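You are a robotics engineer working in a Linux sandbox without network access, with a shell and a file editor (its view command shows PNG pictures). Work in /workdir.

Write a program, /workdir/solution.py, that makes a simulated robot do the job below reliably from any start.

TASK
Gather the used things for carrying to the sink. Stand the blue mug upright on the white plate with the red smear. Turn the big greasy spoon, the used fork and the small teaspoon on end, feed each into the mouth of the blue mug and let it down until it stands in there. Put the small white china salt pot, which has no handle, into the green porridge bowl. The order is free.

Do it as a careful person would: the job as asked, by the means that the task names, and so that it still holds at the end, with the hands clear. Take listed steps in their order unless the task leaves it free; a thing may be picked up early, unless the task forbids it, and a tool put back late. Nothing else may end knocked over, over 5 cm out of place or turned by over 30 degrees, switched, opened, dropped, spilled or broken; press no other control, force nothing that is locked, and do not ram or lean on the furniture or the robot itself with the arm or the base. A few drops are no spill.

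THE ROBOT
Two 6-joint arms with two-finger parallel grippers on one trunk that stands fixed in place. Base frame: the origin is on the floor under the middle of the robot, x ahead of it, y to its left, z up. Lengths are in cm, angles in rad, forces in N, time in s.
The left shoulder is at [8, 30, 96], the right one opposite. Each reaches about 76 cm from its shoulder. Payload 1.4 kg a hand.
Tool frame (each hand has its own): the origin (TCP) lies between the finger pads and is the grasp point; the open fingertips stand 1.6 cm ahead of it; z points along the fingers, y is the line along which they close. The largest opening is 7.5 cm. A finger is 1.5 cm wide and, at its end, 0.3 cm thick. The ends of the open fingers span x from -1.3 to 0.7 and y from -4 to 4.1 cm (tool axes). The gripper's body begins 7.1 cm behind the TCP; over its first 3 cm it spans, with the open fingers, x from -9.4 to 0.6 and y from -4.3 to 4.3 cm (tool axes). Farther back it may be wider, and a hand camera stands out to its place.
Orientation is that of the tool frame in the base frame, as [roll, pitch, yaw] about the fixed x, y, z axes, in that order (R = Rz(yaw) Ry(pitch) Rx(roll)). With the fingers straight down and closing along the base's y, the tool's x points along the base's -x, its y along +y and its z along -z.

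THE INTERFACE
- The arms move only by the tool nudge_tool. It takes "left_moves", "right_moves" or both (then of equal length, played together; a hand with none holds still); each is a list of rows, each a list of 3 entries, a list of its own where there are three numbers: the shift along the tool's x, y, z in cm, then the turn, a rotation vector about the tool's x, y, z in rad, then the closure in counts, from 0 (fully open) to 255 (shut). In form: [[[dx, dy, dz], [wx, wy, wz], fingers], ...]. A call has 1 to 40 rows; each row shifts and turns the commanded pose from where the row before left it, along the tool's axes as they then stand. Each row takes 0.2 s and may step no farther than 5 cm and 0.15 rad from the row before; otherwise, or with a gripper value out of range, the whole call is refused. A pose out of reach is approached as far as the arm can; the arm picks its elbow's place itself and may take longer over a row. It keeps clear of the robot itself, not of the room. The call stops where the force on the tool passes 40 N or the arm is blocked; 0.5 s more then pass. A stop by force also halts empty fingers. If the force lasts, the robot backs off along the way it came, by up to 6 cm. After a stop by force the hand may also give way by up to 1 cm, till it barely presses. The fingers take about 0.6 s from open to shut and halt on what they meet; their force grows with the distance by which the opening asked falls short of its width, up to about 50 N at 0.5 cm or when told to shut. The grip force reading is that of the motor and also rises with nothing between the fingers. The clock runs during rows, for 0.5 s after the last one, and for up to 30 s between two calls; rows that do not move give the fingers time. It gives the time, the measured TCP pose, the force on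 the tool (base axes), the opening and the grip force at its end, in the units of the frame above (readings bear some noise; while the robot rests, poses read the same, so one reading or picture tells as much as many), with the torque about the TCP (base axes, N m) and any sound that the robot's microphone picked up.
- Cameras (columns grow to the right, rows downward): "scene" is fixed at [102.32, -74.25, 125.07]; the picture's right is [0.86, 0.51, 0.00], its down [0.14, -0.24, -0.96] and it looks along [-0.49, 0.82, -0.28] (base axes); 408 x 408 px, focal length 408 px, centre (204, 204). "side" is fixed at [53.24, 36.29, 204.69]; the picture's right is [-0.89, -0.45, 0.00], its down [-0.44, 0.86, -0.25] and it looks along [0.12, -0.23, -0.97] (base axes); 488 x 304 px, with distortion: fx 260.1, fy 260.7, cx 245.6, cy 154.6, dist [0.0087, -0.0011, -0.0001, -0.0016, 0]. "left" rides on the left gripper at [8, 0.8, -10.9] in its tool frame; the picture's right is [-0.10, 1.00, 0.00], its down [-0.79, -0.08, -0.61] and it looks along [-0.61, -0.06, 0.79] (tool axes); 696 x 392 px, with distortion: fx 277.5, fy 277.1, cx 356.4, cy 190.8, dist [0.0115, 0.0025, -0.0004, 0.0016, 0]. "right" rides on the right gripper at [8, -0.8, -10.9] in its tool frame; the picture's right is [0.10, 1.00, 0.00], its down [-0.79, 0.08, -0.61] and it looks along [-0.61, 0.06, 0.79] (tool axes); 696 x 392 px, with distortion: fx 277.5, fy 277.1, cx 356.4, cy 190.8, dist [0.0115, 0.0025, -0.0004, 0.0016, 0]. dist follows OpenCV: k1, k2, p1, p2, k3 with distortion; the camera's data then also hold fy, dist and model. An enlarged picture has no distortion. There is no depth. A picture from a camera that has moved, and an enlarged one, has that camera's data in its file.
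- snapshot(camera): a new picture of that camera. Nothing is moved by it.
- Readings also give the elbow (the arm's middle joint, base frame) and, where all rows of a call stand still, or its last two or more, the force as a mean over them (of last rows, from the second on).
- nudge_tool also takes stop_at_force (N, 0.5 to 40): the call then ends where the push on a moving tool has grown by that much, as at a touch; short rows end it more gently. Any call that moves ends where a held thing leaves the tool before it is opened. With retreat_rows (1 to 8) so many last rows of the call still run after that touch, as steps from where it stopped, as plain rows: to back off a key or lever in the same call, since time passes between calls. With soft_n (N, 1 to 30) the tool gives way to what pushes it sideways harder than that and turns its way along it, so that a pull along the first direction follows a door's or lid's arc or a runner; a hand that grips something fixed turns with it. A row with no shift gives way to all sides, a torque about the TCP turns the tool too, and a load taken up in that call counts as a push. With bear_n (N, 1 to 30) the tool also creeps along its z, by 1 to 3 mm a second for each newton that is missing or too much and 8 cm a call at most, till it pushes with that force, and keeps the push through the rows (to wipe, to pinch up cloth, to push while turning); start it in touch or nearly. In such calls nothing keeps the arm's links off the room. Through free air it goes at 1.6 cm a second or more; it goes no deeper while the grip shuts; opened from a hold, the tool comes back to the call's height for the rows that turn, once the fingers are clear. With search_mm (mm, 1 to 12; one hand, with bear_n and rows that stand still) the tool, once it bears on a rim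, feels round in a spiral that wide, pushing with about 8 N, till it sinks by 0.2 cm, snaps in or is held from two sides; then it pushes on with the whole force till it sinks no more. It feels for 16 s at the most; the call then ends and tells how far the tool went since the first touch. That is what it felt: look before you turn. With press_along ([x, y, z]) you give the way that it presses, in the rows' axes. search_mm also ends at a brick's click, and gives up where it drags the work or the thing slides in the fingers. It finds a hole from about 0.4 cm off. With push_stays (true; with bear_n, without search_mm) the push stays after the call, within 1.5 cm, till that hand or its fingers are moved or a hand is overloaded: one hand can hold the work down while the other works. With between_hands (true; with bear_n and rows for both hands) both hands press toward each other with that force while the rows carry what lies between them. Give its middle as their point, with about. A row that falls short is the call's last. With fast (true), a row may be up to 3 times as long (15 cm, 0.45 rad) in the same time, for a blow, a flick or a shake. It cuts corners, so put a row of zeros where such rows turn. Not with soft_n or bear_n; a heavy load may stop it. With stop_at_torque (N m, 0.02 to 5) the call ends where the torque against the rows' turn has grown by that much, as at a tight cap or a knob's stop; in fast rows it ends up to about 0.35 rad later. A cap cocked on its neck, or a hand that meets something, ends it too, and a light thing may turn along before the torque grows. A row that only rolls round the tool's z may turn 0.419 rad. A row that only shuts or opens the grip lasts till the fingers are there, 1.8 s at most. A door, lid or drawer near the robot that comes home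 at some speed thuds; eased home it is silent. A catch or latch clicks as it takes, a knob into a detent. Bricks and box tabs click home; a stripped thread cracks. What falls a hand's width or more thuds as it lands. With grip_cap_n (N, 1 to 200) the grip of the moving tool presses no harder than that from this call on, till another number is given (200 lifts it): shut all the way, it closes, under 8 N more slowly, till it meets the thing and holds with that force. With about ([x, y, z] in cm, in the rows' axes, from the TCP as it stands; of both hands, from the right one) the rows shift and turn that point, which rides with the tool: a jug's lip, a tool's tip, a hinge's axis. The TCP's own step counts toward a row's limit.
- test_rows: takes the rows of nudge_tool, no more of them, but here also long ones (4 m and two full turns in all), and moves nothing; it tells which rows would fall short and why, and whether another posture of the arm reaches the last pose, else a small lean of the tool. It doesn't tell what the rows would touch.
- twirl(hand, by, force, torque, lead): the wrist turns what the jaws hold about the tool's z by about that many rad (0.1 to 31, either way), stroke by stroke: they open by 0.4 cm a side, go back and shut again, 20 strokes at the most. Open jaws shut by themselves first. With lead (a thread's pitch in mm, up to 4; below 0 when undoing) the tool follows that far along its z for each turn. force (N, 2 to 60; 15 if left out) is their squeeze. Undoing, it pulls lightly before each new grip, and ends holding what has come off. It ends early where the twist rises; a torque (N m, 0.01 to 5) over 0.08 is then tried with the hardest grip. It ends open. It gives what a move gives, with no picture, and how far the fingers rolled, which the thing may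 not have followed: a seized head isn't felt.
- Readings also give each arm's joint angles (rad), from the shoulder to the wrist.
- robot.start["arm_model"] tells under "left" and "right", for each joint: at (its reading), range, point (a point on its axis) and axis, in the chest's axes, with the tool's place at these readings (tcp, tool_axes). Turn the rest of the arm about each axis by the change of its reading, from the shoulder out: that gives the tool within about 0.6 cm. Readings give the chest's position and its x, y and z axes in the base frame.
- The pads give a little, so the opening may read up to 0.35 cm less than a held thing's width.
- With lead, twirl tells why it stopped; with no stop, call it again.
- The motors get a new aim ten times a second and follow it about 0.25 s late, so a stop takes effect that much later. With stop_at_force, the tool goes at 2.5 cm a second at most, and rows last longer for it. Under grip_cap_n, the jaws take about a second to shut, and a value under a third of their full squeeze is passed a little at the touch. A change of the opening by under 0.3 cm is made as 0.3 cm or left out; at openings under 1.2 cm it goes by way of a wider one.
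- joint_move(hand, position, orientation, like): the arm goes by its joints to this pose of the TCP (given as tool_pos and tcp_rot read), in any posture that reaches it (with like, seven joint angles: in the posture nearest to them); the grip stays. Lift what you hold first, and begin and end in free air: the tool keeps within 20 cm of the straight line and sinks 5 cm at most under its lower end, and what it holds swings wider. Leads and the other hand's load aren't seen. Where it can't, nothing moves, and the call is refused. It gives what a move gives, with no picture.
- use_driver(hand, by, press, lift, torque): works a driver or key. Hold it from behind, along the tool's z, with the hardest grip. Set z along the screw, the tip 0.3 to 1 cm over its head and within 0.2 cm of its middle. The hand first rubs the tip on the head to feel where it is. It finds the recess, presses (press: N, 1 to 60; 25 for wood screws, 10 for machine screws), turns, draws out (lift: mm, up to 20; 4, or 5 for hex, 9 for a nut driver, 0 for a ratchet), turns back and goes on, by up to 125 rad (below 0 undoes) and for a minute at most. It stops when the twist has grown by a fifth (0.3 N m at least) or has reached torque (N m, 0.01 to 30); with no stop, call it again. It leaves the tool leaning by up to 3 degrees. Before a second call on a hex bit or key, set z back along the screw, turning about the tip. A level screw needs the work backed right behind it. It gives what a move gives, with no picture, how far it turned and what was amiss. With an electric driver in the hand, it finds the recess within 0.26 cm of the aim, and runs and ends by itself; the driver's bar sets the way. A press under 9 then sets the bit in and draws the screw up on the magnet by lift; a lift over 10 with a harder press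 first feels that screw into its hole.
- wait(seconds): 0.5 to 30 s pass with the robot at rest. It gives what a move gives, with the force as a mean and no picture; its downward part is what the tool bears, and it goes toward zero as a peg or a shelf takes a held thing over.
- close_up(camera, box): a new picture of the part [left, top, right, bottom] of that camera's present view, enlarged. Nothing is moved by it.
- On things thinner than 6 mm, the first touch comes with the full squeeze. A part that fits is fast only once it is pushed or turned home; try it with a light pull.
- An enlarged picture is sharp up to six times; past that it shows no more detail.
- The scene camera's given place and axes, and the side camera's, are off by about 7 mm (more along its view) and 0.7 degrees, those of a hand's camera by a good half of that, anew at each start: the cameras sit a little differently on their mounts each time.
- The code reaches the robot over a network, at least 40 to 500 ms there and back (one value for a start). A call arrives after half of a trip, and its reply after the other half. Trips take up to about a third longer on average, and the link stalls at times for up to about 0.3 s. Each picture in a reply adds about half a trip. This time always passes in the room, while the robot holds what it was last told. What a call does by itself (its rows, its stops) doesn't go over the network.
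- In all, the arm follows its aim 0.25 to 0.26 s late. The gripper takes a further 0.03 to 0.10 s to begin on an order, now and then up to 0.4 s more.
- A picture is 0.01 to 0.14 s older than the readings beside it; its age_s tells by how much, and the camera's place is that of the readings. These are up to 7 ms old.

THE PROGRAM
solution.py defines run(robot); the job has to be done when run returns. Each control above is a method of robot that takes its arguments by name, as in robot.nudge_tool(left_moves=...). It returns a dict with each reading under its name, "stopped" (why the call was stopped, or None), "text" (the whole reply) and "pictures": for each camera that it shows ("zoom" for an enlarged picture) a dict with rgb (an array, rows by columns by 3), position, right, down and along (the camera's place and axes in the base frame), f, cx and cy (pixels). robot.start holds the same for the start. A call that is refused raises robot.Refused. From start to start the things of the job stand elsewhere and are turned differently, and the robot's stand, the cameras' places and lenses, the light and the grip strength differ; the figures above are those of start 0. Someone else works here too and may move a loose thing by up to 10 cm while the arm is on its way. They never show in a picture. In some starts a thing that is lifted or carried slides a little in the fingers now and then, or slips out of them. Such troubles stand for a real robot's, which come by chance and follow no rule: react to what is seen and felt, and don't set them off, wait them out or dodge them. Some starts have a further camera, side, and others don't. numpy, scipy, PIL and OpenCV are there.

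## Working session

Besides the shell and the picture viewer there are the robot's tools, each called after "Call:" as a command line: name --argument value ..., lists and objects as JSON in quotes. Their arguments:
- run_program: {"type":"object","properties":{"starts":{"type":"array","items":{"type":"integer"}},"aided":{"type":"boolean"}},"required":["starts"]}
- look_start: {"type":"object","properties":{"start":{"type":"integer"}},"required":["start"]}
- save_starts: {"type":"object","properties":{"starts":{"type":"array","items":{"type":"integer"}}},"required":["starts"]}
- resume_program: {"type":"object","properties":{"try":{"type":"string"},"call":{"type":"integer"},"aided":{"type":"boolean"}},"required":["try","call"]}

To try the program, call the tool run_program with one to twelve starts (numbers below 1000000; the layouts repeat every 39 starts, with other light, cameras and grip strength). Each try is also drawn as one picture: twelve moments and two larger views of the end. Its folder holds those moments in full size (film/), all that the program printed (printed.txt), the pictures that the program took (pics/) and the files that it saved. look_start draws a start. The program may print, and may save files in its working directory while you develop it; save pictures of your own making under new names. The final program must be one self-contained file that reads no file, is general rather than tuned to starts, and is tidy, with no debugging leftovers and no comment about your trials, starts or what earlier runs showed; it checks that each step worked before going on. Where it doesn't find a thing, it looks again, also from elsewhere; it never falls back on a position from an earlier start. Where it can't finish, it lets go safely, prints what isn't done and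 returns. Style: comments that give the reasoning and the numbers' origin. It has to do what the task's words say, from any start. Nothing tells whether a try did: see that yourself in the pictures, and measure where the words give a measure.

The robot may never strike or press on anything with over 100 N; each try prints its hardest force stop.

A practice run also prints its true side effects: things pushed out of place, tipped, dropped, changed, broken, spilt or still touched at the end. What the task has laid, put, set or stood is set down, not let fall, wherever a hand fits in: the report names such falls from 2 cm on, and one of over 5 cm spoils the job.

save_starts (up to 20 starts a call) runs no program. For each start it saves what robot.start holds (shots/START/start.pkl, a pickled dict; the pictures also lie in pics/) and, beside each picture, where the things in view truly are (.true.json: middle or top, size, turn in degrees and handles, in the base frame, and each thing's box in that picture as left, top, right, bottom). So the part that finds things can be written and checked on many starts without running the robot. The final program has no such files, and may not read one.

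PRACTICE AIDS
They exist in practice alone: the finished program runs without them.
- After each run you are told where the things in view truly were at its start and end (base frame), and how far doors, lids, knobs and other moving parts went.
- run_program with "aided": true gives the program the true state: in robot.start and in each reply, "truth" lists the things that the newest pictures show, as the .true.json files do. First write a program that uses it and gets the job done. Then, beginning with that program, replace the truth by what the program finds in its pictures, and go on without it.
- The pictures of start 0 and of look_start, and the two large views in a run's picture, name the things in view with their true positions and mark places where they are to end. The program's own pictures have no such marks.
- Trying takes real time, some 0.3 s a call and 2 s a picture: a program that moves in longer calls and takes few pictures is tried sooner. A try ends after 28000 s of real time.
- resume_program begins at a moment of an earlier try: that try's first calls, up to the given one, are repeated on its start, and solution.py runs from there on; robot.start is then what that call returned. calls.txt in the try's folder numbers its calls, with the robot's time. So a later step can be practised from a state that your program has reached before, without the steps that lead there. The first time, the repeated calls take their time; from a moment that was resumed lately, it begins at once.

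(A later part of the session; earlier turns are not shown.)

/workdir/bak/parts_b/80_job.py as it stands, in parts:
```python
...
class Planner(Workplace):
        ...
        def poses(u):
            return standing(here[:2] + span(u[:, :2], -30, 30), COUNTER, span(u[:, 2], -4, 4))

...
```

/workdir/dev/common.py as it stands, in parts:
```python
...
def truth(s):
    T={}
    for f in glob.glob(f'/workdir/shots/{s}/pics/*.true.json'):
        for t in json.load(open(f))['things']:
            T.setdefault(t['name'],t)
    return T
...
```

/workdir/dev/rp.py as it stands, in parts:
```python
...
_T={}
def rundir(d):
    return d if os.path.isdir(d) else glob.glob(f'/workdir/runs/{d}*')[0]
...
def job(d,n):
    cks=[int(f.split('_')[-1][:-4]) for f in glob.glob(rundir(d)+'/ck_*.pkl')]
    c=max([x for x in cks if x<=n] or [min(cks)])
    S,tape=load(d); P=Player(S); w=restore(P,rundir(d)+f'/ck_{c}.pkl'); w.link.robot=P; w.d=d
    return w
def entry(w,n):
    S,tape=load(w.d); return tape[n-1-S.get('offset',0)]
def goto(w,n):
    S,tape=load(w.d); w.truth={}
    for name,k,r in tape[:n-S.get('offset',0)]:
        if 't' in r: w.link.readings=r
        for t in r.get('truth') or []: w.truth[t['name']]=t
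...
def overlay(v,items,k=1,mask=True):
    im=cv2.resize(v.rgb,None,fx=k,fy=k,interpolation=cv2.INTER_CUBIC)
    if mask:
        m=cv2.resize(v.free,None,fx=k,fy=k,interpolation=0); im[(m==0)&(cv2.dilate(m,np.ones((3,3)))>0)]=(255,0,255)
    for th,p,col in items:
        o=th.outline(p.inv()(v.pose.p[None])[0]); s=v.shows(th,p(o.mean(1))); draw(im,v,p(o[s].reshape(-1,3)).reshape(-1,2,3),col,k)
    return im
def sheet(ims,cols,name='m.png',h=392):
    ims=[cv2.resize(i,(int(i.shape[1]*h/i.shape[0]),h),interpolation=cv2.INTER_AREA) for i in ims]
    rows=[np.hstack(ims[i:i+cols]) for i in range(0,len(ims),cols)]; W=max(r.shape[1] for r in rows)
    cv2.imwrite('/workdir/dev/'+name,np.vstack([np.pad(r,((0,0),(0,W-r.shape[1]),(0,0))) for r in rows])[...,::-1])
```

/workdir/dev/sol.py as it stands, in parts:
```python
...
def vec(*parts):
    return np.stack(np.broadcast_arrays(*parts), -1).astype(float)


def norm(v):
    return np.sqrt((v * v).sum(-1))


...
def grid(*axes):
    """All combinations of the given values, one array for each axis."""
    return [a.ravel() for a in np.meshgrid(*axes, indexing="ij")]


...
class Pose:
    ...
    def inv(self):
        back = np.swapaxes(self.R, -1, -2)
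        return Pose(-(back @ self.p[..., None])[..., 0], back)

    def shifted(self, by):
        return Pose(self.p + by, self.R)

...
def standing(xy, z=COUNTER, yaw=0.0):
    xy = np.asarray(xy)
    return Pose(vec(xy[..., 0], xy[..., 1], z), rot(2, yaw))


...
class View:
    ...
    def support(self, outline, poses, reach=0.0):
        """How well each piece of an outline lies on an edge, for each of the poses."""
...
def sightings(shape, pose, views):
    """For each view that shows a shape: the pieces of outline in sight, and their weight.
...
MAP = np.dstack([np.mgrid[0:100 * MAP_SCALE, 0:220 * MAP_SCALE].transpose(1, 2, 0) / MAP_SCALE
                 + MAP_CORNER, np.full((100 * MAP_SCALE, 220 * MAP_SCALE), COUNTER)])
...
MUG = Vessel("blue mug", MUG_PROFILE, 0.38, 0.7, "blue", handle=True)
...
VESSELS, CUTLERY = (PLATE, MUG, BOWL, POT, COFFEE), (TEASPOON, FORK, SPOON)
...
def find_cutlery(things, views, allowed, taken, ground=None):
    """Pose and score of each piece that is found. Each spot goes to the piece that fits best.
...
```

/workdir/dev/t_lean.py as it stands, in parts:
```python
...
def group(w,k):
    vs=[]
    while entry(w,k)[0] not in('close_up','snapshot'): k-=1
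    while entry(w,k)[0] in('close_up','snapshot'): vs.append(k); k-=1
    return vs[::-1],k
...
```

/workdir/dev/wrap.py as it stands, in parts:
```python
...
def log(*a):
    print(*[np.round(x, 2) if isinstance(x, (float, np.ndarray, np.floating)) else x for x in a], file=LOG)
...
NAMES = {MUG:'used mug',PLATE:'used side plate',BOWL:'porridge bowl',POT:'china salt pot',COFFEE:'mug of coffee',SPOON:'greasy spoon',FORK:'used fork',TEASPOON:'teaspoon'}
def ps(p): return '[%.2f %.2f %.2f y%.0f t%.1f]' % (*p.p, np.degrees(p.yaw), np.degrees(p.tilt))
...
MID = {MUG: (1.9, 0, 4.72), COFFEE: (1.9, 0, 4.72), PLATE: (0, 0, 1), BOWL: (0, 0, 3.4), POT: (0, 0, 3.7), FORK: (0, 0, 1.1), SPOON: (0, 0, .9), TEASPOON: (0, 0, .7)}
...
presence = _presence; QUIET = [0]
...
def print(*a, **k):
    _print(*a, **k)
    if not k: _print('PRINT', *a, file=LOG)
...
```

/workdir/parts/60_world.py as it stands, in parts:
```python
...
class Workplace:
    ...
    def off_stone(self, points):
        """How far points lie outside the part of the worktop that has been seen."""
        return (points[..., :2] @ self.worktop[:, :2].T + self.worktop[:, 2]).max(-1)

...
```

```bash
cd /workdir && dev/lg 014_start38 10 400 'settle\|touch_down\|take_hold' | cut -c1-170; echo; dev/lg 014_start10 10 400 'settle\|touch_down\|take_hold' | cut -c1-170
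```

```text
0-36 survey() {plate:[50.48 -36.75 90.00 y0 t0.0] blue mug:[41.06 -75.21 90.00 y-88 t0.0] green bowl:[81.84 -25.52 90.00 y0 t0.0] salt pot:[63.27 -4.23 90.00 y0 t0.0] yel
36-36 plan_grasp(salt pot) -> (right [62.75 -4.92 96.48 y-127 t113.6]) 
 presence salt pot [62.93 -4.61 90.12 y0 t0.0] 0.53 sc:0.47 si:0.71 le:0.67 ri:0.39 ERR [-0.6 -0.5 0.1] y-179.0 t0
 presence salt pot [63.01 -4.34 92.83 y-0 t2.1] 0.42 sc:0.45 si:0.41 le:0.46 ri:0.35 ERR [-0.4 -0.6 0.4] y-178.0 t1
 57-57 measure_load grasp p[5.95 0.13 3.68] r[ 53. -106. -34.] gap 5.96
 57-57 plan_homing(right) 3.85 [80.25 -25.82 91.80 y-43 t13.0] [78.97 -26.07 100.80 y-43 t13.0]) 
 presence salt pot [78.75 -26.43 101.39 y-43 t11.9] 0.37 sc:0.54 si:0.49 le:0.53 ri:0.23 ERR [-0.5 -0.8 0.2] y139.0 t11
 66-66 measure_load grasp p[ 5.21 -0.08 3.21] r[ 52. -105. -35.] gap 5.94
 presence green bowl [81.51 -26.00 90.57 y0 t0.0] 0.46 sc:0.42 si:0.82 le:0.35 ri:0.00 ERR [-0.7 -0.8 0.6] y-26.0 t0
 66-66 plan_homing(right) 4.34 [79.43 -26.08 91.87 y-42 t9.7] [77.76 -26.14 100.87 y-42 t9.7]) 
 72-80 lower(right [79.43 -26.08 91.87 y-42 t9.7] 2.00 1.50) gap 5.94
 presence salt pot [81.28 -25.67 91.10 y-42 t0.0] 0.59 sc:0.49 si:0.69 le:0.51 ri:0.70 ERR [-0.4 -0.7 0.3] y140.0 t0
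BROUGHT salt pot True t 177.7 TRUE [81.7, -25.0, 94.5] y140.0 t0
86-86 plan_grasp(blue mug) -> (right [43.28 -72.61 98.61 y145 t132.8]) 
 presence blue mug [41.06 -75.35 90.27 y-88 t0.0] 0.4 sc:0.37 si:0.38 le:0.00 ri:0.39 ERR [-0.6 -0.5 0.3] y-90.0 t0
 97-97 plan_slide(right blue mug [41.06 -75.35 90.27 y-92 t0.0]) -> [-4. 4. 0.] 
 presence blue mug [37.47 -71.51 93.71 y-87 t2.6] 0.41 sc:0.37 si:0.79 le:0.00 ri:0.35 ERR [-0.9 -0.5 -0.3] y-79.0 t2
 106-106 measure_load grasp p[ 6.61 -3.29 6.41] r[ 60. -119. -24.] gap 0.74
 106-106 plan_homing(right) 0.53 [50.50 -36.73 90.71 y-41 t0.1] [50.51 -36.72 95.01 y-41 t0.1]) 
 presence blue mug [51.62 -36.43 95.51 y-44 t8.8] 0.51 sc:0.46 si:0.43 le:0.55 ri:0.55 ERR [-0.8 -0.9 0. ] y-28.0 t8
 114-114 measure_load grasp p[ 5.62 -3.21 6.98] r[ 67. -125. -21.] gap 0.62
 presence plate [50.31 -37.13 90.20 y0 t0.0] 0.58 sc:0.52 si:0.62 le:0.60 ri:0.00 ERR [-0.6 -0.3 0.2] y-135.0 t0
 114-114 plan_homing(right) 0.55 [50.33 -37.10 90.71 y-41 t0.1] [50.35 -37.09 95.01 y-41 t0.1]) 
 presence blue mug [50.39 -37.20 95.09 y-44 t0.7] 0.51 sc:0.49 si:0.43 le:0.57 ri:0.48 ERR [-0.8 -0.9 0. ] y-25.0 t1
 120-120 measure_load grasp p[ 5.68 -3.29 6.94] r[ 69. -124. -23.] gap 0.62
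 presence plate [50.31 -36.96 90.26 y0 t0.0] 0.67 sc:0.50 si:0.66 le:0.67 ri:0.94 ERR [-0.6 -0.2 0.3] y-135.0 t0
 120-120 plan_homing(right) 0.55 [50.32 -36.94 90.71 y-41 t0.1] [50.34 -36.92 95.01 y-41 t0.1]) 
 121-123 lower(right [50.32 -36.94 90.71 y-41 t0.1] 2.00 1.50) gap 0.62
 presence blue mug [51.38 -37.00 90.71 y-41 t0.0] 0.44 sc:0.47 si:0.46 le:0.50 ri:0.38 ERR [-0.9 -1. 0. ] y-20.0 t0
BROUGHT blue mug True t 246.2 TRUE [53.7, -37.3, 95.4] y-20.0 t0
129-129 plan_grasp(fork) -> (right [59.01 -19.60 92.04 y119 t159.4]) 
 presence fork [58.70 -18.10 90.04 y122 t0.0] 0.5 sc:0.42 si:0.67 le:0.41 ri:0.58 ERR [-0.3 -0. 0. ] y122.0 t0
 presence fork [58.66 -17.61 93.82 y124 t4.5] 0.4 sc:0.45 si:0.61 le:0.27 ri:0.48 ERR [-0.5 0.2 -0.1] y124.0 t1
 146-146 measure_load grasp p[ 1.84 -0.47 2.09] r[-157. 4. 15.] gap 0.68
 146-146 plan_homing(right) 1.25 [53.89 -39.92 100.16 y144 t74.5] [53.89 -39.92 111.96 y144 t74.5]) 
 presence fork [54.19 -39.55 111.25 y154 t74.6] 0.3 sc:0.34 si:0.22 le:0.20 ri:0.45 ERR [-0.7 -0.1 -0.8] y156.0 t94
 presence fork [53.33 -40.23 112.54 y175 t86.9] 0.31 sc:0.38 si:0.26 le:0.33 ri:0.26 ERR [-1. -0.5 0.3] y156.0 t94
 presence fork [52.97 -39.93 112.47 y162 t99.6] 0.57 sc:0.60 si:0.54 le:0.51 ri:0.62 ERR [-0.6 -0.6 -0. ] y156.0 t94
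 presence fork [53.06 -37.91 112.23 y149 t113.1] 0.28 sc:0.34 si:0.19 le:0.21 ri:0.34 ERR [-0.5 0. -0.5] y156.0 t94
 presence fork [54.62 -39.73 115.82 y146 t86.2] 0.41 sc:0.37 si:0.28 le:0.59 ri:0.41 ERR [-0.5 -1.9 3.6] y156.0 t94
 153-153 measure_load grasp p[ 1.16 -0.97 1.25] r[-81. 15. 4.] gap 0.20
 presence blue mug [51.09 -36.79 90.60 y-20 t0.0] 0.49 sc:0.48 si:0.50 le:0.49 ri:0.00 ERR [-0.8 -0.1 -0.1] y-20.0 t0
 153-153 plan_homing(right) 0.95 [52.16 -38.11 100.99 y146 t98.7] [52.16 -38.11 112.79 y146 t98.7]) 
 presence fork [52.19 -38.10 112.94 y142 t96.3] 0.48 sc:0.65 si:0.55 le:0.39 ri:0.37 ERR [-0.6 -0.1 0.1] y140.0 t94
 159-159 measure_load grasp p[ 0.94 -0.89 1.22] r[-85. 14. 5.] gap 0.20
 presence blue mug [51.47 -36.70 90.87 y-20 t0.0] 0.49 sc:0.51 si:0.50 le:0.45 ri:0.00 ERR [-0.4 -0. 0.2] y-20.0 t0
 159-159 plan_homing(right) 1.17 [52.54 -38.02 100.99 y146 t98.7] [52.54 -38.02 112.79 y146 t98.7]) 
 160-163 lower(right [52.54 -38.02 100.99 y146 t98.7] 7.00 3.50) gap 0.20
 presence blue mug [51.46 -37.10 90.68 y-20 t0.0] 0.42 sc:0.44 si:0.45 le:0.00 ri:0.38 ERR [-0.5 -0.4 0. ] y-20.0 t0
 in mug 0.52 before 0.01 ERR [-0.7 -0.7 0.8] y89.0 t61
BROUGHT fork True t 313.7 TRUE [52.0, -39.4, 99.4] y89.0 t61
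169-169 plan_grasp(big spoon) -> (right [35.81 -43.01 91.66 y124 t165.6]) 
 presence big spoon [38.09 -46.54 89.79 y-56 t0.0] 0.51 sc:0.40 si:0.62 le:0.44 ri:0.56 ERR [-0.6 -0.2 -0.2] y-55.0 t0
 presence big spoon [37.84 -46.86 93.85 y-57 t10.2] 0.53 sc:0.56 si:0.41 le:0.37 ri:0.65 ERR [-0.4 -0.5 0. ] y-55.0 t1
 185-185 measure_load grasp p[-3.92 -0.04 2.79] r[ -1. -166. -15.] gap 0.94
 185-185 plan_homing(right) 0.89 [52.81 -38.34 100.45 y148 t80.2] [52.81 -38.34 112.25 y148 t80.2]) 
 presence big spoon [53.05 -38.91 112.57 y159 t82.2] 0.44 sc:0.45 si:0.32 le:0.50 ri:0.49 ERR [-0.3 -0.6 -0. ] y157.0 t83
 192-192 measure_load grasp p[-3.39 0.04 3.29] r[ -2. -164. -12.] gap 0.94
 presence blue mug [51.87 -37.33 90.65 y-20 t0.0] 0.39 sc:0.52 si:0.49 le:0.29 ri:0.00 ERR [-0. -0.7 -0. ] y-20.0 t0
 192-192 plan_homing(right) 0.95 [53.21 -38.57 100.45 y148 t80.2] [53.21 -38.57 112.25 y148 t80.2]) 
 194-197 lower(right [53.21 -38.57 100.45 y148 t80.2] 7.00 3.50) gap 0.94
 presence blue mug [51.62 -36.77 90.37 y-20 t0.0] 0.44 sc:0.39 si:0.42 le:0.59 ri:0.00 ERR [-0.3 -0.1 -0.3] y-20.0 t0
 in mug 0.55 before 0.06 ERR [-0.5 -0. -0.1] y106.0 t54
BROUGHT big spoon True t 385.1 TRUE [53.4, -39.3, 99.2] y106.0 t54
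203-203 plan_grasp(teaspoon) -> (right [19.01 -62.73 91.67 y76 t176.8]) 
 presence teaspoon [19.90 -59.07 89.93 y76 t0.0] 0.61 sc:0.76 si:0.56 le:0.32 ri:0.83 ERR [-0.6 0. -0.1] y76.0 t0
 presence teaspoon [19.95 -58.79 93.34 y75 t4.3] 0.51 sc:0.00 si:0.55 le:0.28 ri:0.72 ERR [-0.5 0.2 -0.5] y76.0 t4
 222-222 measure_load grasp p[4.16 0.16 2.12] r[-177. -0. 9.] gap 0.72
 222-222 plan_homing(right) 0.70 [52.24 -37.14 97.94 y147 t75.5] [52.24 -37.14 109.74 y147 t75.5]) 
 presence teaspoon [51.74 -36.93 110.11 y159 t76.8] 0.41 sc:0.43 si:0.32 le:0.34 ri:0.48 ERR [-0.3 -0.2 -0.1] y150.0 t78
 228-228 measure_load grasp p[4.02 0.1 1.58] r[-177. 3. 7.] gap 0.72
 presence blue mug [51.64 -36.87 90.56 y-20 t0.0] 0.41 sc:0.47 si:0.42 le:0.36 ri:0.00 ERR [-0.3 -0.2 -0.1] y-20.0 t0
 228-228 plan_homing(right) 0.78 [52.26 -37.24 97.94 y147 t75.5] [52.26 -37.24 109.74 y147 t75.5]) 
 229-233 lower(right [52.26 -37.24 97.94 y147 t75.5] 7.00 3.50) gap 0.72
 presence blue mug [51.57 -36.82 90.49 y-20 t0.0] 0.45 sc:0.35 si:0.41 le:0.37 ri:0.64 ERR [-0.3 -0.2 -0.2] y-20.0 t0
NOT IN MUG teaspoon TRUE [53.7, -36.9, 97.7] y127.0 t60
BROUGHT teaspoon False t 460.0 TRUE [53.7, -36.9, 97.7] y127.0 t60
 239-240 withdraw(left) 
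 240-242 withdraw(right) 
 presence teaspoon [44.08 -30.00 89.90 y47 t0.5] 0.2 ERR [-9.6 6.9 -7.1] y127.0 t60
 in mug 0.41 before 0.00 ERR [-1.1 -3.2 0.1] y127.0 t60
239-255 seek(teaspoon) 
BROUGHT teaspoon True t 516.5 TRUE [53.7, -36.9, 97.7] y127.0 t60
 255-255 withdraw(left) 
 255-255 withdraw(right) 
 presence salt pot [81.29 -25.46 90.78 y-42 t0.0] 0.58 sc:0.59 si:0.61 ri:0.55 ERR [-0.4 -0.5 -0. ] y140.0 t0
 presence blue mug [51.55 -37.03 90.68 y-20 t0.0] 0.41 sc:0.48 si:0.43 ri:0.37 ERR [-0.4 -0.4 -0. ] y-20.0 t0
255-261 finish() 
END 261 calls 1053.94 s real 132.61 s cpu

0-47 survey() {plate:[48.14 6.47 90.00 y0 t0.0] blue mug:[67.05 -26.24 90.00 y104 t0.0] green bowl:[71.17 40.44 90.00 y0 t0.0] salt pot:[46.22 50.93 90.00 y0 t0.0] yellow
47-47 plan_grasp(salt pot) -> (left [45.59 51.49 95.98 y138 t116.4]) 
 presence salt pot [46.14 50.71 90.34 y0 t0.0] 0.52 sc:0.55 si:0.71 le:0.37 ri:0.62 ERR [ 0.6 -0.2 0.3] y-58.0 t0
 presence salt pot [46.16 50.79 93.26 y-1 t1.2] 0.42 sc:0.53 si:0.76 le:0.24 ri:0.52 ERR [ 0.7 -0.1 0.2] y-59.0 t1
 64-64 measure_load grasp p[ 5.22 -0.14 3.46] r[ -41. -110. 26.] gap 6.42
 64-64 plan_homing(left) 1.34 [71.23 40.28 91.06 y49 t5.3] [71.27 40.15 100.06 y49 t5.3]) 
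 presence salt pot [71.19 40.17 99.76 y49 t3.6] 0.37 sc:0.49 si:0.54 le:0.29 ri:0.39 ERR [ 0.9 -0.2 0.5] y-8.0 t5
 presence salt pot [71.20 40.24 99.77 y50 t4.3] 0.34 sc:0.43 si:0.46 le:0.28 ri:0.38 ERR [ 0.9 -0.2 0.5] y-8.0 t5
 71-71 measure_load grasp p[ 5.17 -0.06 3.44] r[ -40. -110. 27.] gap 6.42
 presence green bowl [71.34 40.29 90.37 y0 t0.0] 0.39 sc:0.33 si:0.63 le:0.00 ri:0.33 ERR [ 0.9 -0.2 0.4] y144.0 t0
 71-71 plan_homing(left) 1.56 [71.39 40.13 91.06 y49 t5.3] [71.44 40.00 100.06 y49 t5.3]) 
 73-76 lower(left [71.39 40.13 91.06 y49 t5.3] 2.00 1.50) gap 6.42
 presence salt pot [71.68 40.00 91.30 y49 t0.0] 0.58 sc:0.46 si:0.76 le:0.60 ri:0.48 ERR [ 0.8 -0. 0.5] y-8.0 t0
BROUGHT salt pot True t 166.5 TRUE [70.9, 40.0, 94.5] y-8.0 t0
82-82 plan_grasp(blue mug) -> (right [66.96 -29.67 98.90 y171 t124.1]) 
 presence blue mug [67.05 -26.50 90.01 y104 t0.0] 0.39 sc:0.40 si:0.52 le:0.27 ri:0.44 ERR [ 0.8 -0.8 0. ] y110.0 t0
 94-94 plan_slide(right blue mug [67.05 -26.50 90.01 y108 t0.0]) -> [-4. 4. 0.] 
 presence blue mug [63.66 -22.47 93.85 y107 t1.8] 0.4 sc:0.49 si:0.52 le:0.34 ri:0.35 ERR [ 0.2 -0.3 0. ] y96.0 t1
 107-107 measure_load grasp p[7.04 3.57 5.24] r[-117. -72. 60.] gap 0.78
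 107-107 plan_homing(right) 0.58 [48.07 6.44 90.70 y142 t0.0] [48.00 6.42 95.00 y142 t0.0]) 
 presence blue mug [48.14 6.26 95.16 y139 t0.4] 0.42 sc:0.60 si:0.42 le:0.45 ri:0.31 ERR [ 0.4 -0.4 -0.1] y132.0 t1
 114-114 measure_load grasp p[7.04 3.48 5.09] r[-114. -75. 60.] gap 0.75
 presence plate [48.12 6.36 90.10 y0 t0.0] 0.46 sc:0.46 si:0.58 le:0.29 ri:0.90 ERR [ 0.8 -0.4 0.1] y-171.0 t0
 114-114 plan_homing(right) 0.58 [48.04 6.33 90.70 y142 t0.0] [47.98 6.31 95.00 y142 t0.0]) 
 118-120 lower(right [48.04 6.33 90.70 y142 t0.0] 2.00 1.50) gap 0.75
 presence blue mug [48.02 6.59 90.55 y142 t0.0] 0.35 sc:0.41 si:0.44 le:0.24 ri:0.39 ERR [ 0.3 -0.4 -0.1] y134.0 t0
BROUGHT blue mug True t 228.9 TRUE [46.2, 8.2, 95.4] y134.0 t0
126-126 plan_grasp(fork) -> (left [54.77 31.35 91.96 y-91 t167.6]) 
 presence fork [54.90 29.41 90.36 y-90 t0.0] 0.51 sc:0.48 si:0.76 le:0.57 ri:0.41 ERR [ 0.6 -0.1 0.4] y-90.0 t0
 presence fork [55.07 29.38 93.55 y-91 t6.1] 0.53 sc:0.45 si:0.64 le:0.53 ri:0.53 ERR [ 0.7 -0.1 -0.2] y-91.0 t1
 145-145 measure_load grasp p[2.28 0.25 2.3 ] r[161. 2. 2.] gap 0.75
 145-145 plan_homing(left) 0.79 [50.45 6.07 100.77 y-168 t85.1] [50.45 6.07 112.57 y-168 t85.1]) 
 presence fork [50.57 6.33 112.00 y-169 t87.1] 0.49 sc:0.61 si:0.19 le:0.43 ri:0.63 ERR [ 0.9 -0.3 -0. ] y-173.0 t84
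 151-151 measure_load grasp p[2.49 0.39 2.07] r[176. -0. 1.] gap 0.75
 presence blue mug [48.33 6.49 90.27 y136 t0.0] 0.35 sc:0.46 si:0.50 le:0.00 ri:0.26 ERR [ 0.8 -0.4 -0.4] y134.0 t0
 151-151 plan_homing(left) 0.73 [50.76 5.97 100.77 y-168 t85.1] [50.76 5.97 112.57 y-168 t85.1]) 
 152-156 lower(left [50.76 5.97 100.77 y-168 t85.1] 7.00 3.50) gap 0.75
 presence blue mug [48.34 6.81 90.78 y132 t0.0] 0.36 sc:0.38 si:0.46 le:0.44 ri:0.25 ERR [0.9 0. 0.1] y134.0 t0
 in mug 0.46 before 0.02 ERR [0.9 0. 0.6] y153.0 t61
BROUGHT fork True t 291.5 TRUE [49.9, 5.8, 99.4] y153.0 t61
162-162 plan_grasp(big spoon) -> (right [47.09 -20.14 91.78 y94 t175.1]) 
 presence big spoon [46.90 -17.09 90.04 y94 t0.0] 0.57 sc:0.35 si:0.57 le:0.44 ri:0.78 ERR [ 0.4 -0.5 0. ] y94.0 t0
 presence big spoon [46.28 -16.83 93.44 y95 t12.6] 0.55 sc:0.37 si:0.47 le:0.50 ri:0.73 ERR [ 0.4 -0.3 -0.7] y93.0 t4
 180-180 measure_load grasp p[ 3.71 -0.13 2.18] r[-164. 3. 8.] gap 0.95
 180-180 plan_homing(right) 0.66 [50.33 7.01 100.36 y-170 t78.0] [50.33 7.01 112.16 y-170 t78.0]) 
 presence big spoon [49.79 6.71 112.96 y-172 t80.5] 0.35 sc:0.33 si:0.40 le:0.32 ri:0.41 ERR [ 0.5 -0.4 0.3] y179.0 t81
 presence big spoon [49.67 7.15 113.13 y175 t80.2] 0.45 sc:0.59 si:0.31 le:0.46 ri:0.41 ERR [ 0.4 -0.3 0.5] y179.0 t81
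 presence big spoon [48.95 5.60 114.16 y-144 t104.5] 0.3 sc:0.25 si:0.18 le:0.22 ri:0.49 ERR [ 0.5 -0.7 1.1] y179.0 t81
 presence big spoon [47.36 7.01 113.75 y177 t114.5] 0.33 sc:0.26 si:0.48 le:0.22 ri:0.50 ERR [-0.2 -0.3 0.6] y179.0 t81
 presence big spoon [49.25 8.14 113.38 y163 t86.2] 0.35 sc:0.25 si:0.31 le:0.34 ri:0.46 ERR [0.4 0.1 0.6] y179.0 t81
 187-187 measure_load grasp p[2.95 0.13 1.5 ] r[178. 3. -5.] gap 0.95
 presence blue mug [48.04 6.52 91.04 y132 t0.0] 0.41 sc:0.45 si:0.53 le:0.33 ri:0.00 ERR [ 0.6 -0.3 0.4] y134.0 t0
 187-187 plan_homing(right) 0.88 [50.03 6.71 100.36 y-171 t78.0] [50.03 6.71 112.16 y-171 t78.0]) 
 188-192 lower(right [50.03 6.71 100.36 y-171 t78.0] 7.00 3.50) gap 0.95
 presence blue mug [47.94 6.69 90.32 y136 t0.0] 0.41 sc:0.40 si:0.44 le:0.31 ri:0.45 ERR [ 0.4 -0.2 -0.4] y134.0 t0
 in mug 0.54 before 0.05 ERR [ 0.9 -0.4 -0.5] y172.0 t53
BROUGHT big spoon True t 366.5 TRUE [50.4, 7.0, 99.2] y172.0 t53
198-198 plan_grasp(teaspoon) -> (right [56.17 -16.40 91.95 y90 t165.0]) 
 presence teaspoon [56.31 -14.76 89.99 y-92 t0.0] 0.54 sc:0.47 si:0.76 le:0.33 ri:0.67 ERR [ 0.5 -0.6 -0. ] y-92.0 t0
 presence teaspoon [57.05 -13.79 94.88 y-91 t19.4] 0.25 sc:0.32 si:0.26 le:0.17 ri:0.29 ERR [ 0.1 0.3 -0.5] y-96.0 t74
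 presence teaspoon [57.91 -14.93 95.69 y-88 t17.5] 0.35 sc:0.34 si:0.39 le:0.28 ri:0.42 ERR [ 0.9 -0.8 0.4] y-96.0 t74
 presence teaspoon [58.51 -15.53 95.85 y-82 t111.7] 0.39 sc:0.29 si:0.34 le:0.31 ri:0.48 ERR [ 1. -1.3 -0.4] y-96.0 t74
 presence teaspoon [57.10 -14.65 96.77 y-88 t152.0] 0.39 sc:0.44 si:0.34 le:0.30 ri:0.39 ERR [ 0.5 -0.3 0.2] y-96.0 t74
 presence teaspoon [56.59 -14.61 96.03 y-96 t77.8] 0.46 sc:0.50 si:0.58 le:0.37 ri:0.47 ERR [ 0.4 -0.4 0.2] y-96.0 t74
 219-219 measure_load grasp p[ 0.99 -0.91 1.33] r[ 8. -123. -127.] gap 0.17
 219-219 plan_homing(right) 31.83 [48.10 6.09 97.99 y151 t92.4] [48.10 6.09 109.79 y151 t92.4]) 
 219-219 plan_rest(right) -> [52.26 -19.06 90.16 y-77 t38.6] 
 221-226 lower(right [52.26 -19.06 90.16 y-77 t38.6] 2.50 2.50) gap 0.15
 presence teaspoon [54.05 -18.71 90.33 y-71 t0.0] 0.4 sc:0.51 si:0.51 le:0.29 ri:0.38 ERR [ 0.7 -0.3 0.3] y-74.0 t13
 219-232 lay_aside(right) 
BROUGHT teaspoon False t 447.0 TRUE [53.3, -18.4, 90.7] y-74.0 t13
232-232 plan_grasp(teaspoon) -> (right [52.94 -16.11 91.87 y-73 t161.9]) 
 presence teaspoon [53.86 -19.13 90.03 y-71 t0.0] 0.51 sc:0.53 si:0.53 le:0.36 ri:0.60 ERR [ 0.6 -0.7 0. ] y-74.0 t13
 presence teaspoon [54.03 -19.04 93.81 y-71 t6.0] 0.33 sc:0.29 si:0.28 le:0.43 ri:0.32 ERR [ 1. -0.4 -0.3] y-81.0 t78
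 presence teaspoon [53.30 -19.52 93.41 y-75 t32.0] 0.39 sc:0.34 si:0.29 le:0.49 ri:0.38 ERR [ 0.6 -0.8 -0.8] y-81.0 t78
 presence teaspoon [54.39 -16.30 94.60 y-79 t96.2] 0.43 sc:0.15 si:0.37 le:0.39 ri:0.62 ERR [ 0.6 2.2 -0.3] y-81.0 t78
 presence teaspoon [54.14 -19.71 96.00 y-73 t176.9] 0.34 sc:0.30 si:0.31 le:0.31 ri:0.39 ERR [ 1. -1.1 0.5] y-81.0 t78
 presence teaspoon [53.02 -19.99 95.20 y-83 t92.0] 0.47 sc:0.34 si:0.68 le:0.23 ri:0.63 ERR [ 0.6 -1.3 0.4] y-81.0 t78
 250-250 measure_load grasp p[2.92 1.13 1.36] r[ 76. -12. 29.] gap 0.15
 250-250 plan_homing(right) 1.29 [46.52 7.03 98.44 y160 t102.5] [46.52 7.03 110.24 y160 t102.5]) 
 presence teaspoon [46.54 7.11 111.37 y-154 t104.1] 0.38 sc:0.40 si:0.00 le:0.32 ri:0.45 ERR [ 0.4 -0.5 -0.2] y-143.0 t98
 263-263 measure_load grasp p[2.4 1.09 1.28] r[77. -1. 19.] gap 0.15
 presence blue mug [47.80 6.73 90.63 y132 t0.0] 0.31 sc:0.45 si:0.35 le:0.25 ri:0.00 ERR [ 0.3 -0.1 -0. ] y134.0 t0
 263-263 plan_homing(right) 1.89 [46.38 7.07 98.44 y160 t102.5] [46.38 7.07 110.24 y160 t102.5]) 
 presence teaspoon [46.64 7.49 109.74 y-175 t100.5] 0.46 sc:0.41 si:0.32 le:0.51 ri:0.43 ERR [ 0.7 -0.2 -0.6] y176.0 t99
 268-268 measure_load grasp p[2.76 1.12 1.77] r[72. 0. 13.] gap 0.15
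 presence blue mug [47.87 6.95 90.00 y136 t0.0] 0.32 sc:0.42 si:0.45 le:0.24 ri:0.00 ERR [ 0.3 0.1 -0.7] y134.0 t0
 268-268 plan_homing(right) 1.48 [46.45 7.29 98.44 y161 t102.5] [46.45 7.29 110.24 y161 t102.5]) 
 270-273 lower(right [46.45 7.29 98.44 y161 t102.5] 7.00 3.50) gap 0.15
 presence blue mug [48.32 6.48 90.51 y132 t0.0] 0.36 sc:0.39 si:0.46 le:0.22 ri:0.45 ERR [ 0.8 -0.3 -0.2] y134.0 t0
 in mug 0.20 before 0.14 ERR [-0.4 2.7 -0. ] y135.0 t125
BROUGHT teaspoon True t 525.0 TRUE [47.4, 5.2, 97.6] y135.0 t125
 279-280 withdraw(left) 
 280-282 withdraw(right) 
 presence salt pot [71.69 39.79 91.10 y49 t0.0] 0.55 sc:0.48 si:0.68 le:0.49 ERR [ 0.8 -0.2 0.3] y-8.0 t0
 presence blue mug [47.92 6.69 90.81 y136 t0.0] 0.45 sc:0.44 si:0.47 ERR [ 0.4 -0.2 0.1] y134.0 t0
279-287 finish() 
END 287 calls 1132.94 s real 157.62 s cpu
```

```bash
cd /workdir && cat > dev/t_decoy.py <<'EOF'
exec(open('/workdir/dev/rp.py').read())
import re
QUIET[0]=1
def parts(shape,pose,views):
    steps = np.linspace(-0.35, 0.35, 15); nudges=vec(*grid(steps, steps), 0)
    tot=np.zeros(4); wt=np.zeros(4)
    for view,outline,weight in sightings(shape,pose,views):
        s=view.support(outline,pose.shifted(nudges@view.pose.R.T)); s=s[s.mean(-1).argmax()]
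        m=outline.mean(1); k=2*(m[:,0]>0.28*shape.size)+(m[:,1]>0)
        for j in range(4):
            tot[j]+=weight*s[k==j].sum()/len(s); wt[j]+=weight*(k==j).mean()
    return tot/np.maximum(wt,0.05)
def ranges(d,what):
    for l in open(rundir(d)+'/log.txt'):
        m=re.match(r' *(\d+)-(\d+) '+what,l)
        if m: yield int(m.group(1)),int(m.group(2))
def views_in(w,a,b): return [view(w,k) for k in range(a+1,b+1) if entry(w,k)[0] in('close_up','snapshot')]
def show(tag,t,pose,vs):
    p=parts(t,pose,vs); print(tag,t.name[:4],ps(pose),'all %.2f'%presence(t,pose,vs),p,'min %.2f geo %.2f'%(p.min(),np.exp(np.log(np.maximum(p,0.02)).mean())),flush=True)
if __name__=='__main__':
  for d in sys.argv[2:]:
    if sys.argv[1]=='decoy':
        for a,b in list(ranges(d,'seek'))[::2]:
            w=job(d,a); vs=views_in(w,a,b); goto(w,b)
            for t in CUTLERY:
                c=w.poses[MUG].p if MUG in w.poses else np.array([60,0,90])
                cells=(w.off_stone(MAP)<7)&(norm((MAP-c)[...,:2])<26)
                known={k:v for k,v in w.poses.items() if k in VESSELS}
                for th,(pose,s) in find_cutlery([t],vs,cells,known,w.ground).items():
                    e=min(norm(pose(np.array([MID[t]]))[0]-w.truth[NAMES[x]]['centre']) for x in CUTLERY)
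                    show('%s %d %s'%(d,a,'TRUE ' if norm(pose(np.array([MID[t]]))[0]-w.truth[NAMES[t]]['centre'])<2 else 'other' if e<4 else 'decoy'),t,pose,vs)
    else:
        for a,b in ranges(d,'survey'):
            w=job(d,b); vs=views_in(w,a,b)[2:]
            for t in CUTLERY: show(d+' true',t,w.poses[t],vs)
EOF
(python3 dev/t_decoy.py decoy 014_start0 014_start38 012_start41 012_start51 > dev/o1.txt 2>&1 &) ; python3 dev/t_decoy.py true 014_start0 014_start38 014_start10 012_start41 012_start51 012_start77 012_start49; sleep 200; cat dev/o1.txt
```

```text
014_start0 true teas [60.74 -21.85 90.00 y34 t0.0] all 0.61 [0.65 0.62 0.55 0.58] min 0.55 geo 0.60
014_start0 true fork [53.11 34.19 90.00 y110 t0.0] all 0.60 [0.58 0.7  0.55 0.61] min 0.55 geo 0.61
014_start0 true big  [47.67 -11.33 90.00 y73 t0.0] all 0.57 [0.77 0.6  0.39 0.37] min 0.37 geo 0.51
014_start38 true teas [19.90 -59.17 90.00 y76 t0.0] all 0.67 [0.75 0.67 0.66 0.56] min 0.56 geo 0.66
014_start38 true fork [58.70 -18.32 90.00 y121 t0.0] all 0.59 [0.44 0.77 0.64 0.5 ] min 0.44 geo 0.57
014_start38 true big  [38.24 -46.55 90.00 y-56 t0.0] all 0.60 [0.63 0.66 0.51 0.59] min 0.51 geo 0.59
014_start10 true teas [56.38 -14.73 90.00 y-92 t0.0] all 0.52 [0.63 0.49 0.47 0.44] min 0.44 geo 0.50
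014_start10 true fork [54.98 29.22 90.00 y-91 t0.0] all 0.54 [0.52 0.54 0.59 0.51] min 0.51 geo 0.54
014_start10 true big  [46.95 -16.87 90.00 y94 t0.0] all 0.58 [0.78 0.61 0.42 0.33] min 0.33 geo 0.51
012_start41 true teas [45.67 -39.31 90.00 y126 t0.0] all 0.66 [0.8  0.66 0.52 0.56] min 0.52 geo 0.63
012_start41 true fork [53.91 14.85 90.00 y-90 t0.0] all 0.52 [0.62 0.51 0.53 0.43] min 0.43 geo 0.52
012_start41 true big  [51.64 -21.76 90.00 y-90 t0.0] all 0.52 [0.51 0.61 0.4  0.5 ] min 0.40 geo 0.50
012_start51 true teas [60.38 18.32 90.00 y122 t0.0] all 0.60 [0.72 0.63 0.47 0.51] min 0.47 geo 0.58
012_start51 true fork [18.39 66.79 90.00 y-32 t0.0] all 0.51 [0.59 0.58 0.46 0.41] min 0.41 geo 0.50
012_start51 true big  [50.05 33.76 90.00 y41 t0.0] all 0.58 [0.69 0.53 0.47 0.54] min 0.47 geo 0.55
012_start77 true teas [19.70 -59.13 90.00 y76 t0.0] all 0.70 [0.81 0.64 0.66 0.66] min 0.64 geo 0.69
012_start77 true fork [58.44 -18.46 90.00 y122 t0.0] all 0.58 [0.42 0.68 0.63 0.62] min 0.42 geo 0.58
012_start77 true big  [38.06 -46.66 90.00 y-56 t0.0] all 0.65 [0.73 0.71 0.55 0.6 ] min 0.55 geo 0.64
012_start49 true teas [56.58 -14.85 90.00 y-91 t0.0] all 0.63 [0.72 0.72 0.49 0.49] min 0.49 geo 0.59
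012_start49 true fork [55.03 29.37 90.00 y-90 t0.0] all 0.57 [0.62 0.49 0.64 0.54] min 0.49 geo 0.57
012_start49 true big  [47.08 -16.95 90.00 y93 t0.0] all 0.59 [0.82 0.64 0.47 0.37] min 0.37 geo 0.55
014_start0 119 TRUE  teas [59.94 -21.32 90.00 y44 t0.3] all 0.58 [0.65 0.68 0.31 0.49] min 0.31 geo 0.51
014_start0 119 other fork [47.30 -11.79 89.98 y74 t3.5] all 0.31 [0.39 0.67 0.17 0.21] min 0.17 geo 0.31
014_start0 119 TRUE  big  [47.58 -11.27 89.96 y74 t2.0] all 0.49 [0.61 0.52 0.37 0.45] min 0.37 geo 0.48
014_start0 349 decoy teas [44.81 21.30 90.98 y80 t168.7] all 0.21 [0.2  0.35 0.2  0.05] min 0.05 geo 0.16
014_start0 349 decoy fork [44.22 30.55 91.15 y92 t173.9] all 0.35 [0.5  0.33 0.17 0.29] min 0.17 geo 0.30
014_start0 349 decoy big  [44.99 29.56 90.05 y85 t11.1] all 0.24 [0.42 0.23 0.   0.16] min 0.00 geo 0.13
014_start0 410 decoy teas [44.87 21.12 90.90 y79 t167.4] all 0.29 [0.29 0.49 0.26 0.04] min 0.04 geo 0.19
014_start0 410 decoy fork [44.68 12.36 91.10 y-85 t171.6] all 0.28 [0.48 0.23 0.13 0.29] min 0.13 geo 0.25
014_start0 410 decoy big  [45.04 22.10 91.24 y81 t169.6] all 0.27 [0.3  0.43 0.21 0.03] min 0.03 geo 0.17
014_start0 453 decoy teas [44.02 27.28 89.68 y100 t12.8] all 0.34 [0.45 0.45 0.28 0.06] min 0.06 geo 0.24
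014_start0 453 decoy fork [44.01 17.08 89.88 y94 t7.4] all 0.32 [0.23 0.47 0.46 0.1 ] min 0.10 geo 0.27
014_start0 453 decoy big  [44.06 24.82 89.68 y97 t6.6] all 0.26 [0.29 0.49 0.08 0.07] min 0.07 geo 0.17
014_start38 239 decoy teas [44.21 -18.99 91.38 y45 t170.7] all 0.46 [0.62 0.46 0.23 0.18] min 0.18 geo 0.33
014_start38 239 decoy fork [46.85 -16.30 91.36 y44 t170.4] all 0.46 [0.66 0.57 0.01 0.19] min 0.01 geo 0.20
014_start38 239 decoy big  [42.54 -20.65 91.43 y46 t175.6] all 0.35 [0.54 0.31 0.05 0.04] min 0.04 geo 0.13
012_start41 189 decoy teas [39.27 -9.72 89.34 y90 t11.8] all 0.47 [0.55 0.73 0.1  0.05] min 0.05 geo 0.21
012_start41 189 decoy fork [39.24 -7.17 90.54 y89 t171.1] all 0.39 [0.36 0.55 0.21 0.06] min 0.06 geo 0.22
012_start41 189 TRUE  big  [56.36 -18.95 90.91 y-111 t10.8] all 0.57 [0.56 0.74 0.46 0.43] min 0.43 geo 0.53
012_start51 172 other teas [50.80 33.98 91.60 y39 t172.4] all 0.45 [0.53 0.57 0.33 0.26] min 0.26 geo 0.40
012_start51 172 decoy fork [40.69 53.77 90.21 y-93 t18.3] all 0.42 [0.03 0.15 0.52 0.52] min 0.03 geo 0.19
012_start51 172 TRUE  big  [49.56 33.01 91.56 y39 t174.3] all 0.52 [0.66 0.6  0.31 0.37] min 0.31 geo 0.46
```

```bash
cd /workdir && cat > dev/t_flip.py <<'EOF'
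exec(open('/workdir/dev/rp.py').read())
import re
for d in sorted(glob.glob('/workdir/runs/01[1-9]_start*')):
    if not os.path.exists(d+'/tape.pkl') or '013' in d: continue
    L=open(d+'/log.txt').read().split('\n')
    w=None
    for l in L:
        m=re.match(r' *(\d+)-(\d+) touch_down\(2 1.80?\b',l)
        if not m: continue
        n=int(m.group(2)); w=job(d,n); name,k,r=entry(w,n); arm=w.arms[0] if 'left_moves' in k else w.arms[1]
        goto(w,int(m.group(1))); tool=arm.pose
        t=min(CUTLERY,key=lambda t:norm(np.array(w.truth[NAMES[t]]['centre'])-tool.p)); tr=w.truth[NAMES[t]]
        goto(w,n); tool=arm.pose
        rel=standing(tr['centre'],90,np.radians(tr['yaw'])).inv()*tool
        gaps=[]
        for j in range(n,n+60):
            try: rr=entry(w,j)[2]
            except IndexError: break
            if 't' in rr:
                g=rr[arm.name+'_finger_gap']
                if g>2: break
                if not gaps or abs(g-gaps[-1][1])>0.1: gaps.append((j-n,g))
        print(d[-11:],t.name[:4],'tilt',tr['tilt'],'x %.2f'%(rel.p[0]/t.size),'roll %.0f yaw %.0f pitch %.0f'%(np.degrees(np.arcsin(rel.R[2,1])),np.degrees(np.arcsin(rel.R[0,1])),np.degrees(np.arcsin(rel.R[0,2]))),'y %.2f'%(rel(np.array([[0,0,1.3]]))[0,1]),gaps)
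    _T.clear()
EOF
python3 dev/t_flip.py
```

```text
/014_start0 fork tilt 0 x -0.28 roll 8 yaw -0 pitch -5 y 0.01 [(0, 0.78)]
/014_start0 big  tilt 0 x -0.28 roll 31 yaw -0 pitch -17 y -0.73 [(0, 0.17)]
/014_start0 teas tilt 13 x -0.25 roll -1 yaw -2 pitch 37 y -0.13 [(0, 0.53)]
/014_start0 teas tilt 18 x -0.57 roll 0 yaw -3 pitch -1 y 0.79 [(0, 0.69), (20, 0.15)]
/014_start0 teas tilt 101 x -1.85 roll 0 yaw 1 pitch -0 y -15.53 [(0, 0.0)]
/014_start0 teas tilt 101 x -1.99 roll 2 yaw 1 pitch -14 y -15.56 [(0, 0.0)]
014_start10 fork tilt 0 x -0.22 roll -13 yaw 0 pitch 0 y 0.81 [(0, 0.75)]
014_start10 big  tilt 0 x -0.40 roll 4 yaw -0 pitch -2 y 0.11 [(0, 0.95)]
014_start10 teas tilt 0 x 0.24 roll 16 yaw 1 pitch -11 y 1.89 [(0, 0.17)]
014_start10 teas tilt 13 x -0.27 roll -10 yaw 4 pitch 16 y 0.42 [(0, 0.15)]
014_start38 fork tilt 0 x -0.11 roll 20 yaw 0 pitch -7 y -0.13 [(0, 0.68), (8, 0.2)]
014_start38 big  tilt 0 x -0.47 roll 0 yaw 1 pitch 14 y -0.95 [(0, 0.94)]
014_start38 teas tilt 0 x -0.56 roll -0 yaw -0 pitch -4 y 0.78 [(0, 0.72)]
```

```bash
cd /workdir && grep -n -B4 -A1 "touch_down(2 1.8" runs/014_start10/log.txt runs/014_start38/log.txt | cut -d- -f2- | cut -c1-170 | grep -v take_hold
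```

```text
70-    129-129 settle([54.13 31.41 96.39 y-91 t167.6] 0.50) off [-0.16 -0.02 -0.02] 0.9
71-    presence fork [54.90 29.41 90.36 y-90 t0.0] 0.51 sc:0.48 si:0.76 le:0.57 ri:0.41 ERR [ 0.6 -0.1  0.4] y-90.0 t0
72-    133-135 settle([53.99 31.57 96.39 y-90 t167.6] 0.25) off [-0.05  0.14  0.04] 0.5
73-    136-138 settle([54.63 31.53 93.16 y-90 t167.6] 0.20) off [ 0.13  0.13 -0.07] 0.2
139 touch_down(2 1.80) at [54.81 31.65 92.03 y-90 t166.6] gap 0.75
-
100-    165-165 settle([46.85 -20.06 96.27 y94 t175.1] 0.50) off [-0.24  0.1  -0.31] 0.5
101-    presence big spoon [46.90 -17.09 90.04 y94 t0.0] 0.57 sc:0.35 si:0.57 le:0.44 ri:0.78 ERR [ 0.4 -0.5  0. ] y94.0 t0
102-    169-170 settle([46.79 -20.28 96.27 y94 t175.1] 0.25) off [ 0.07 -0.03 -0.03] 0.2
103-    171-172 settle([47.03 -20.36 92.98 y94 t175.1] 0.20) off [-0.01 -0.04 -0.15] 0.3
173 touch_down(2 1.80) at [46.58 -20.41 91.63 y94 t175.9] gap 0.95
-
134-    201-201 settle([55.58 -16.90 96.35 y90 t165.0] 0.50) off [-0.16  0.1   0.43] 0.5
135-    presence teaspoon [56.31 -14.76 89.99 y-92 t0.0] 0.54 sc:0.47 si:0.76 le:0.33 ri:0.67 ERR [ 0.5 -0.6 -0. ] y-92.0 t0
136-    205-208 settle([55.50 -16.93 96.35 y90 t165.0] 0.25) off [-0.05 -0.1  -0.15] 0.4
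137-    209-210 settle([56.10 -16.43 93.15 y90 t165.0] 0.20) off [-0.03  0.02  0.1 ] 0.3
211 touch_down(2 1.80) at [57.28 -15.96 93.62 y91 t160.5] gap 0.17
-
163-    235-235 settle([52.27 -15.46 96.22 y-73 t161.9] 0.50) off [-0.08 -0.1   0.16] 0.4
164-    presence teaspoon [53.86 -19.13 90.03 y-71 t0.0] 0.51 sc:0.53 si:0.53 le:0.36 ri:0.60 ERR [ 0.6 -0.7  0. ] y-74.0 t13
165-    239-241 settle([52.06 -15.90 96.22 y-73 t161.9] 0.25) off [-0.08 -0.02 -0.09] 0.4
166-    242-243 settle([52.74 -16.54 93.07 y-73 t161.9] 0.20) off [-0.01 -0.05  0.16] 0.2
244 touch_down(2 1.80) at [52.96 -16.54 92.09 y-73 t161.2] gap 0.15
-
75-    132-133 settle([57.97 -19.78 96.35 y119 t159.4] 0.50) off [ 0.01 -0.01  0.11] 0.1
76-    presence fork [58.70 -18.10 90.04 y122 t0.0] 0.5 sc:0.42 si:0.67 le:0.41 ri:0.58 ERR [-0.3 -0.   0. ] y122.0 t0
77-    137-137 settle([57.99 -19.57 96.35 y119 t159.4] 0.25) off [-0.02 -0.22  0.11] 0.6
78-    138-139 settle([59.03 -19.38 93.24 y119 t159.4] 0.20) off [ 0.05  0.08 -0.03] 0.2
140 touch_down(2 1.80) at [59.29 -19.15 92.08 y120 t158.7] gap 0.68
-
113-    172-172 settle([35.34 -42.43 96.07 y124 t165.6] 0.50) off [-0.34  0.05  0.02] 0.5
114-    presence big spoon [38.09 -46.54 89.79 y-56 t0.0] 0.51 sc:0.40 si:0.62 le:0.44 ri:0.56 ERR [-0.6 -0.2 -0.2] y-55.0 t0
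115-    176-176 settle([35.20 -42.42 96.07 y124 t165.6] 0.25) off [-0.2   0.04  0.02] 0.5
116-    177-178 settle([35.66 -43.00 92.86 y124 t165.6] 0.20) off [-0.   -0.09 -0.07] 0.4
179 touch_down(2 1.80) at [35.37 -43.20 91.68 y124 t165.5] gap 0.94
-
143-    206-207 settle([19.06 -62.57 96.16 y76 t176.8] 0.50) off [ 0.   -0.1   0.31] 0.7
144-    presence teaspoon [19.90 -59.07 89.93 y76 t0.0] 0.61 sc:0.76 si:0.56 le:0.32 ri:0.83 ERR [-0.6  0.  -0.1] y76.0 t0
145-    211-212 settle([19.04 -62.46 96.16 y76 t176.8] 0.25) off [-0.02  0.03  0.13] 0.4
146-    213-215 settle([18.99 -62.62 92.87 y76 t176.8] 0.20) off [-0.05  0.03 -0.11] 0.4
216 touch_down(2 1.80) at [18.80 -62.75 91.85 y76 t176.1] gap 0.72
```

```bash
cd /workdir && cat > dev/t2.py <<'EOF'
exec(open('/workdir/dev/rp.py').read())
w=job('014_start10',211)
for n in (209,210,211,212):
    name,k,r=entry(w,n); print(n,{a:(b if 'moves' not in a else len(b)) for a,b in k.items()}); print('\n'.join(l for l in r['text'].split('\n') if not l.startswith('left') and 'chest' not in l)[:900])
ims=[overlay(view(w,n),[]) for n in (202,203,204,205,216,217,218,219)]
sheet(ims,4,h=300)
EOF
python3 dev/t2.py
```

```text
209 {'right_moves': 7}
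t: 401.4
right_tool_pos: [56.14, -16.77, 93.4]
right_tcp_rot: [2.965, -0.225, 1.524]
right_contact_force: [2.1, -0.9, 1.7]
right_torque: [-0.01, 0.05, 0.04]
right_finger_gap: 2.75
right_grip_force: 0.0
right_joint angles: [0.115, 0.771, 0.0, 1.014, 1.143, 1.381, 1.773]
right_elbow: [26.32, -27.6, 114.89]
right joints allow a turn about the tool's z of: [0.175, -0.873]
210 {'right_moves': 2}
t: 402.5
right_tool_pos: [55.95, -16.62, 93.17]
right_tcp_rot: [2.976, -0.218, 1.517]
right_contact_force: [-2.3, -0.3, 0.3]
right_torque: [0.05, -0.01, 0.04]
right_finger_gap: 2.75
right_grip_force: 0.1
right_joint angles: [0.12, 0.771, 0.0, 1.018, 1.147, 1.388, 1.782]
right_elbow: [26.3, -27.51, 114.91]
right joints allow a turn about the tool's z of: [0.175, -0.873]
211 {'right_moves': 17, 'bear_n': 2, 'press_along': [-0.16744504086550327, -0.1964501248001794, 0.9661105044225239]}
t: 406.9
right_tool_pos: [57.17, -16.18, 93.51]
right_tcp_rot: [2.897, -0.248, 1.539]
right_contact_force: [1.5, -0.6, 5.6]
right_mean force: [2.85, -0.51, 4.36]
right_torque: [-0.2, 0.09, 0.0]
right_finger_gap: 0.17
right_grip_force: 53.4
right_joint angles: [0.122, 0.747, 0.0, 1.072, 1.038, 1.372, 1.782]
right_elbow: [25.8, -27.59, 115.4]
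right joints allow a turn about the tool's z of: [0.175, -1.222]
212 {'right_moves': 8}
t: 409.4
right_tool_pos: [56.08, -16.48, 94.78]
right_tcp_rot: [2.986, -0.216, 1.513]
right_contact_force: [-10.1, -0.9, -2.7]
right_torque: [0.07, -0.06, 0.01]
right_finger_gap: 0.17
right_grip_force: 54.1
right_joint angles: [0.124, 0.799, 0.0, 0.902, 1.244, 1.389, 1.787]
right_elbow: [26.81, -27.39, 114.41]
right joints allow a turn about the tool's z of: [0.175, -0.698]
```

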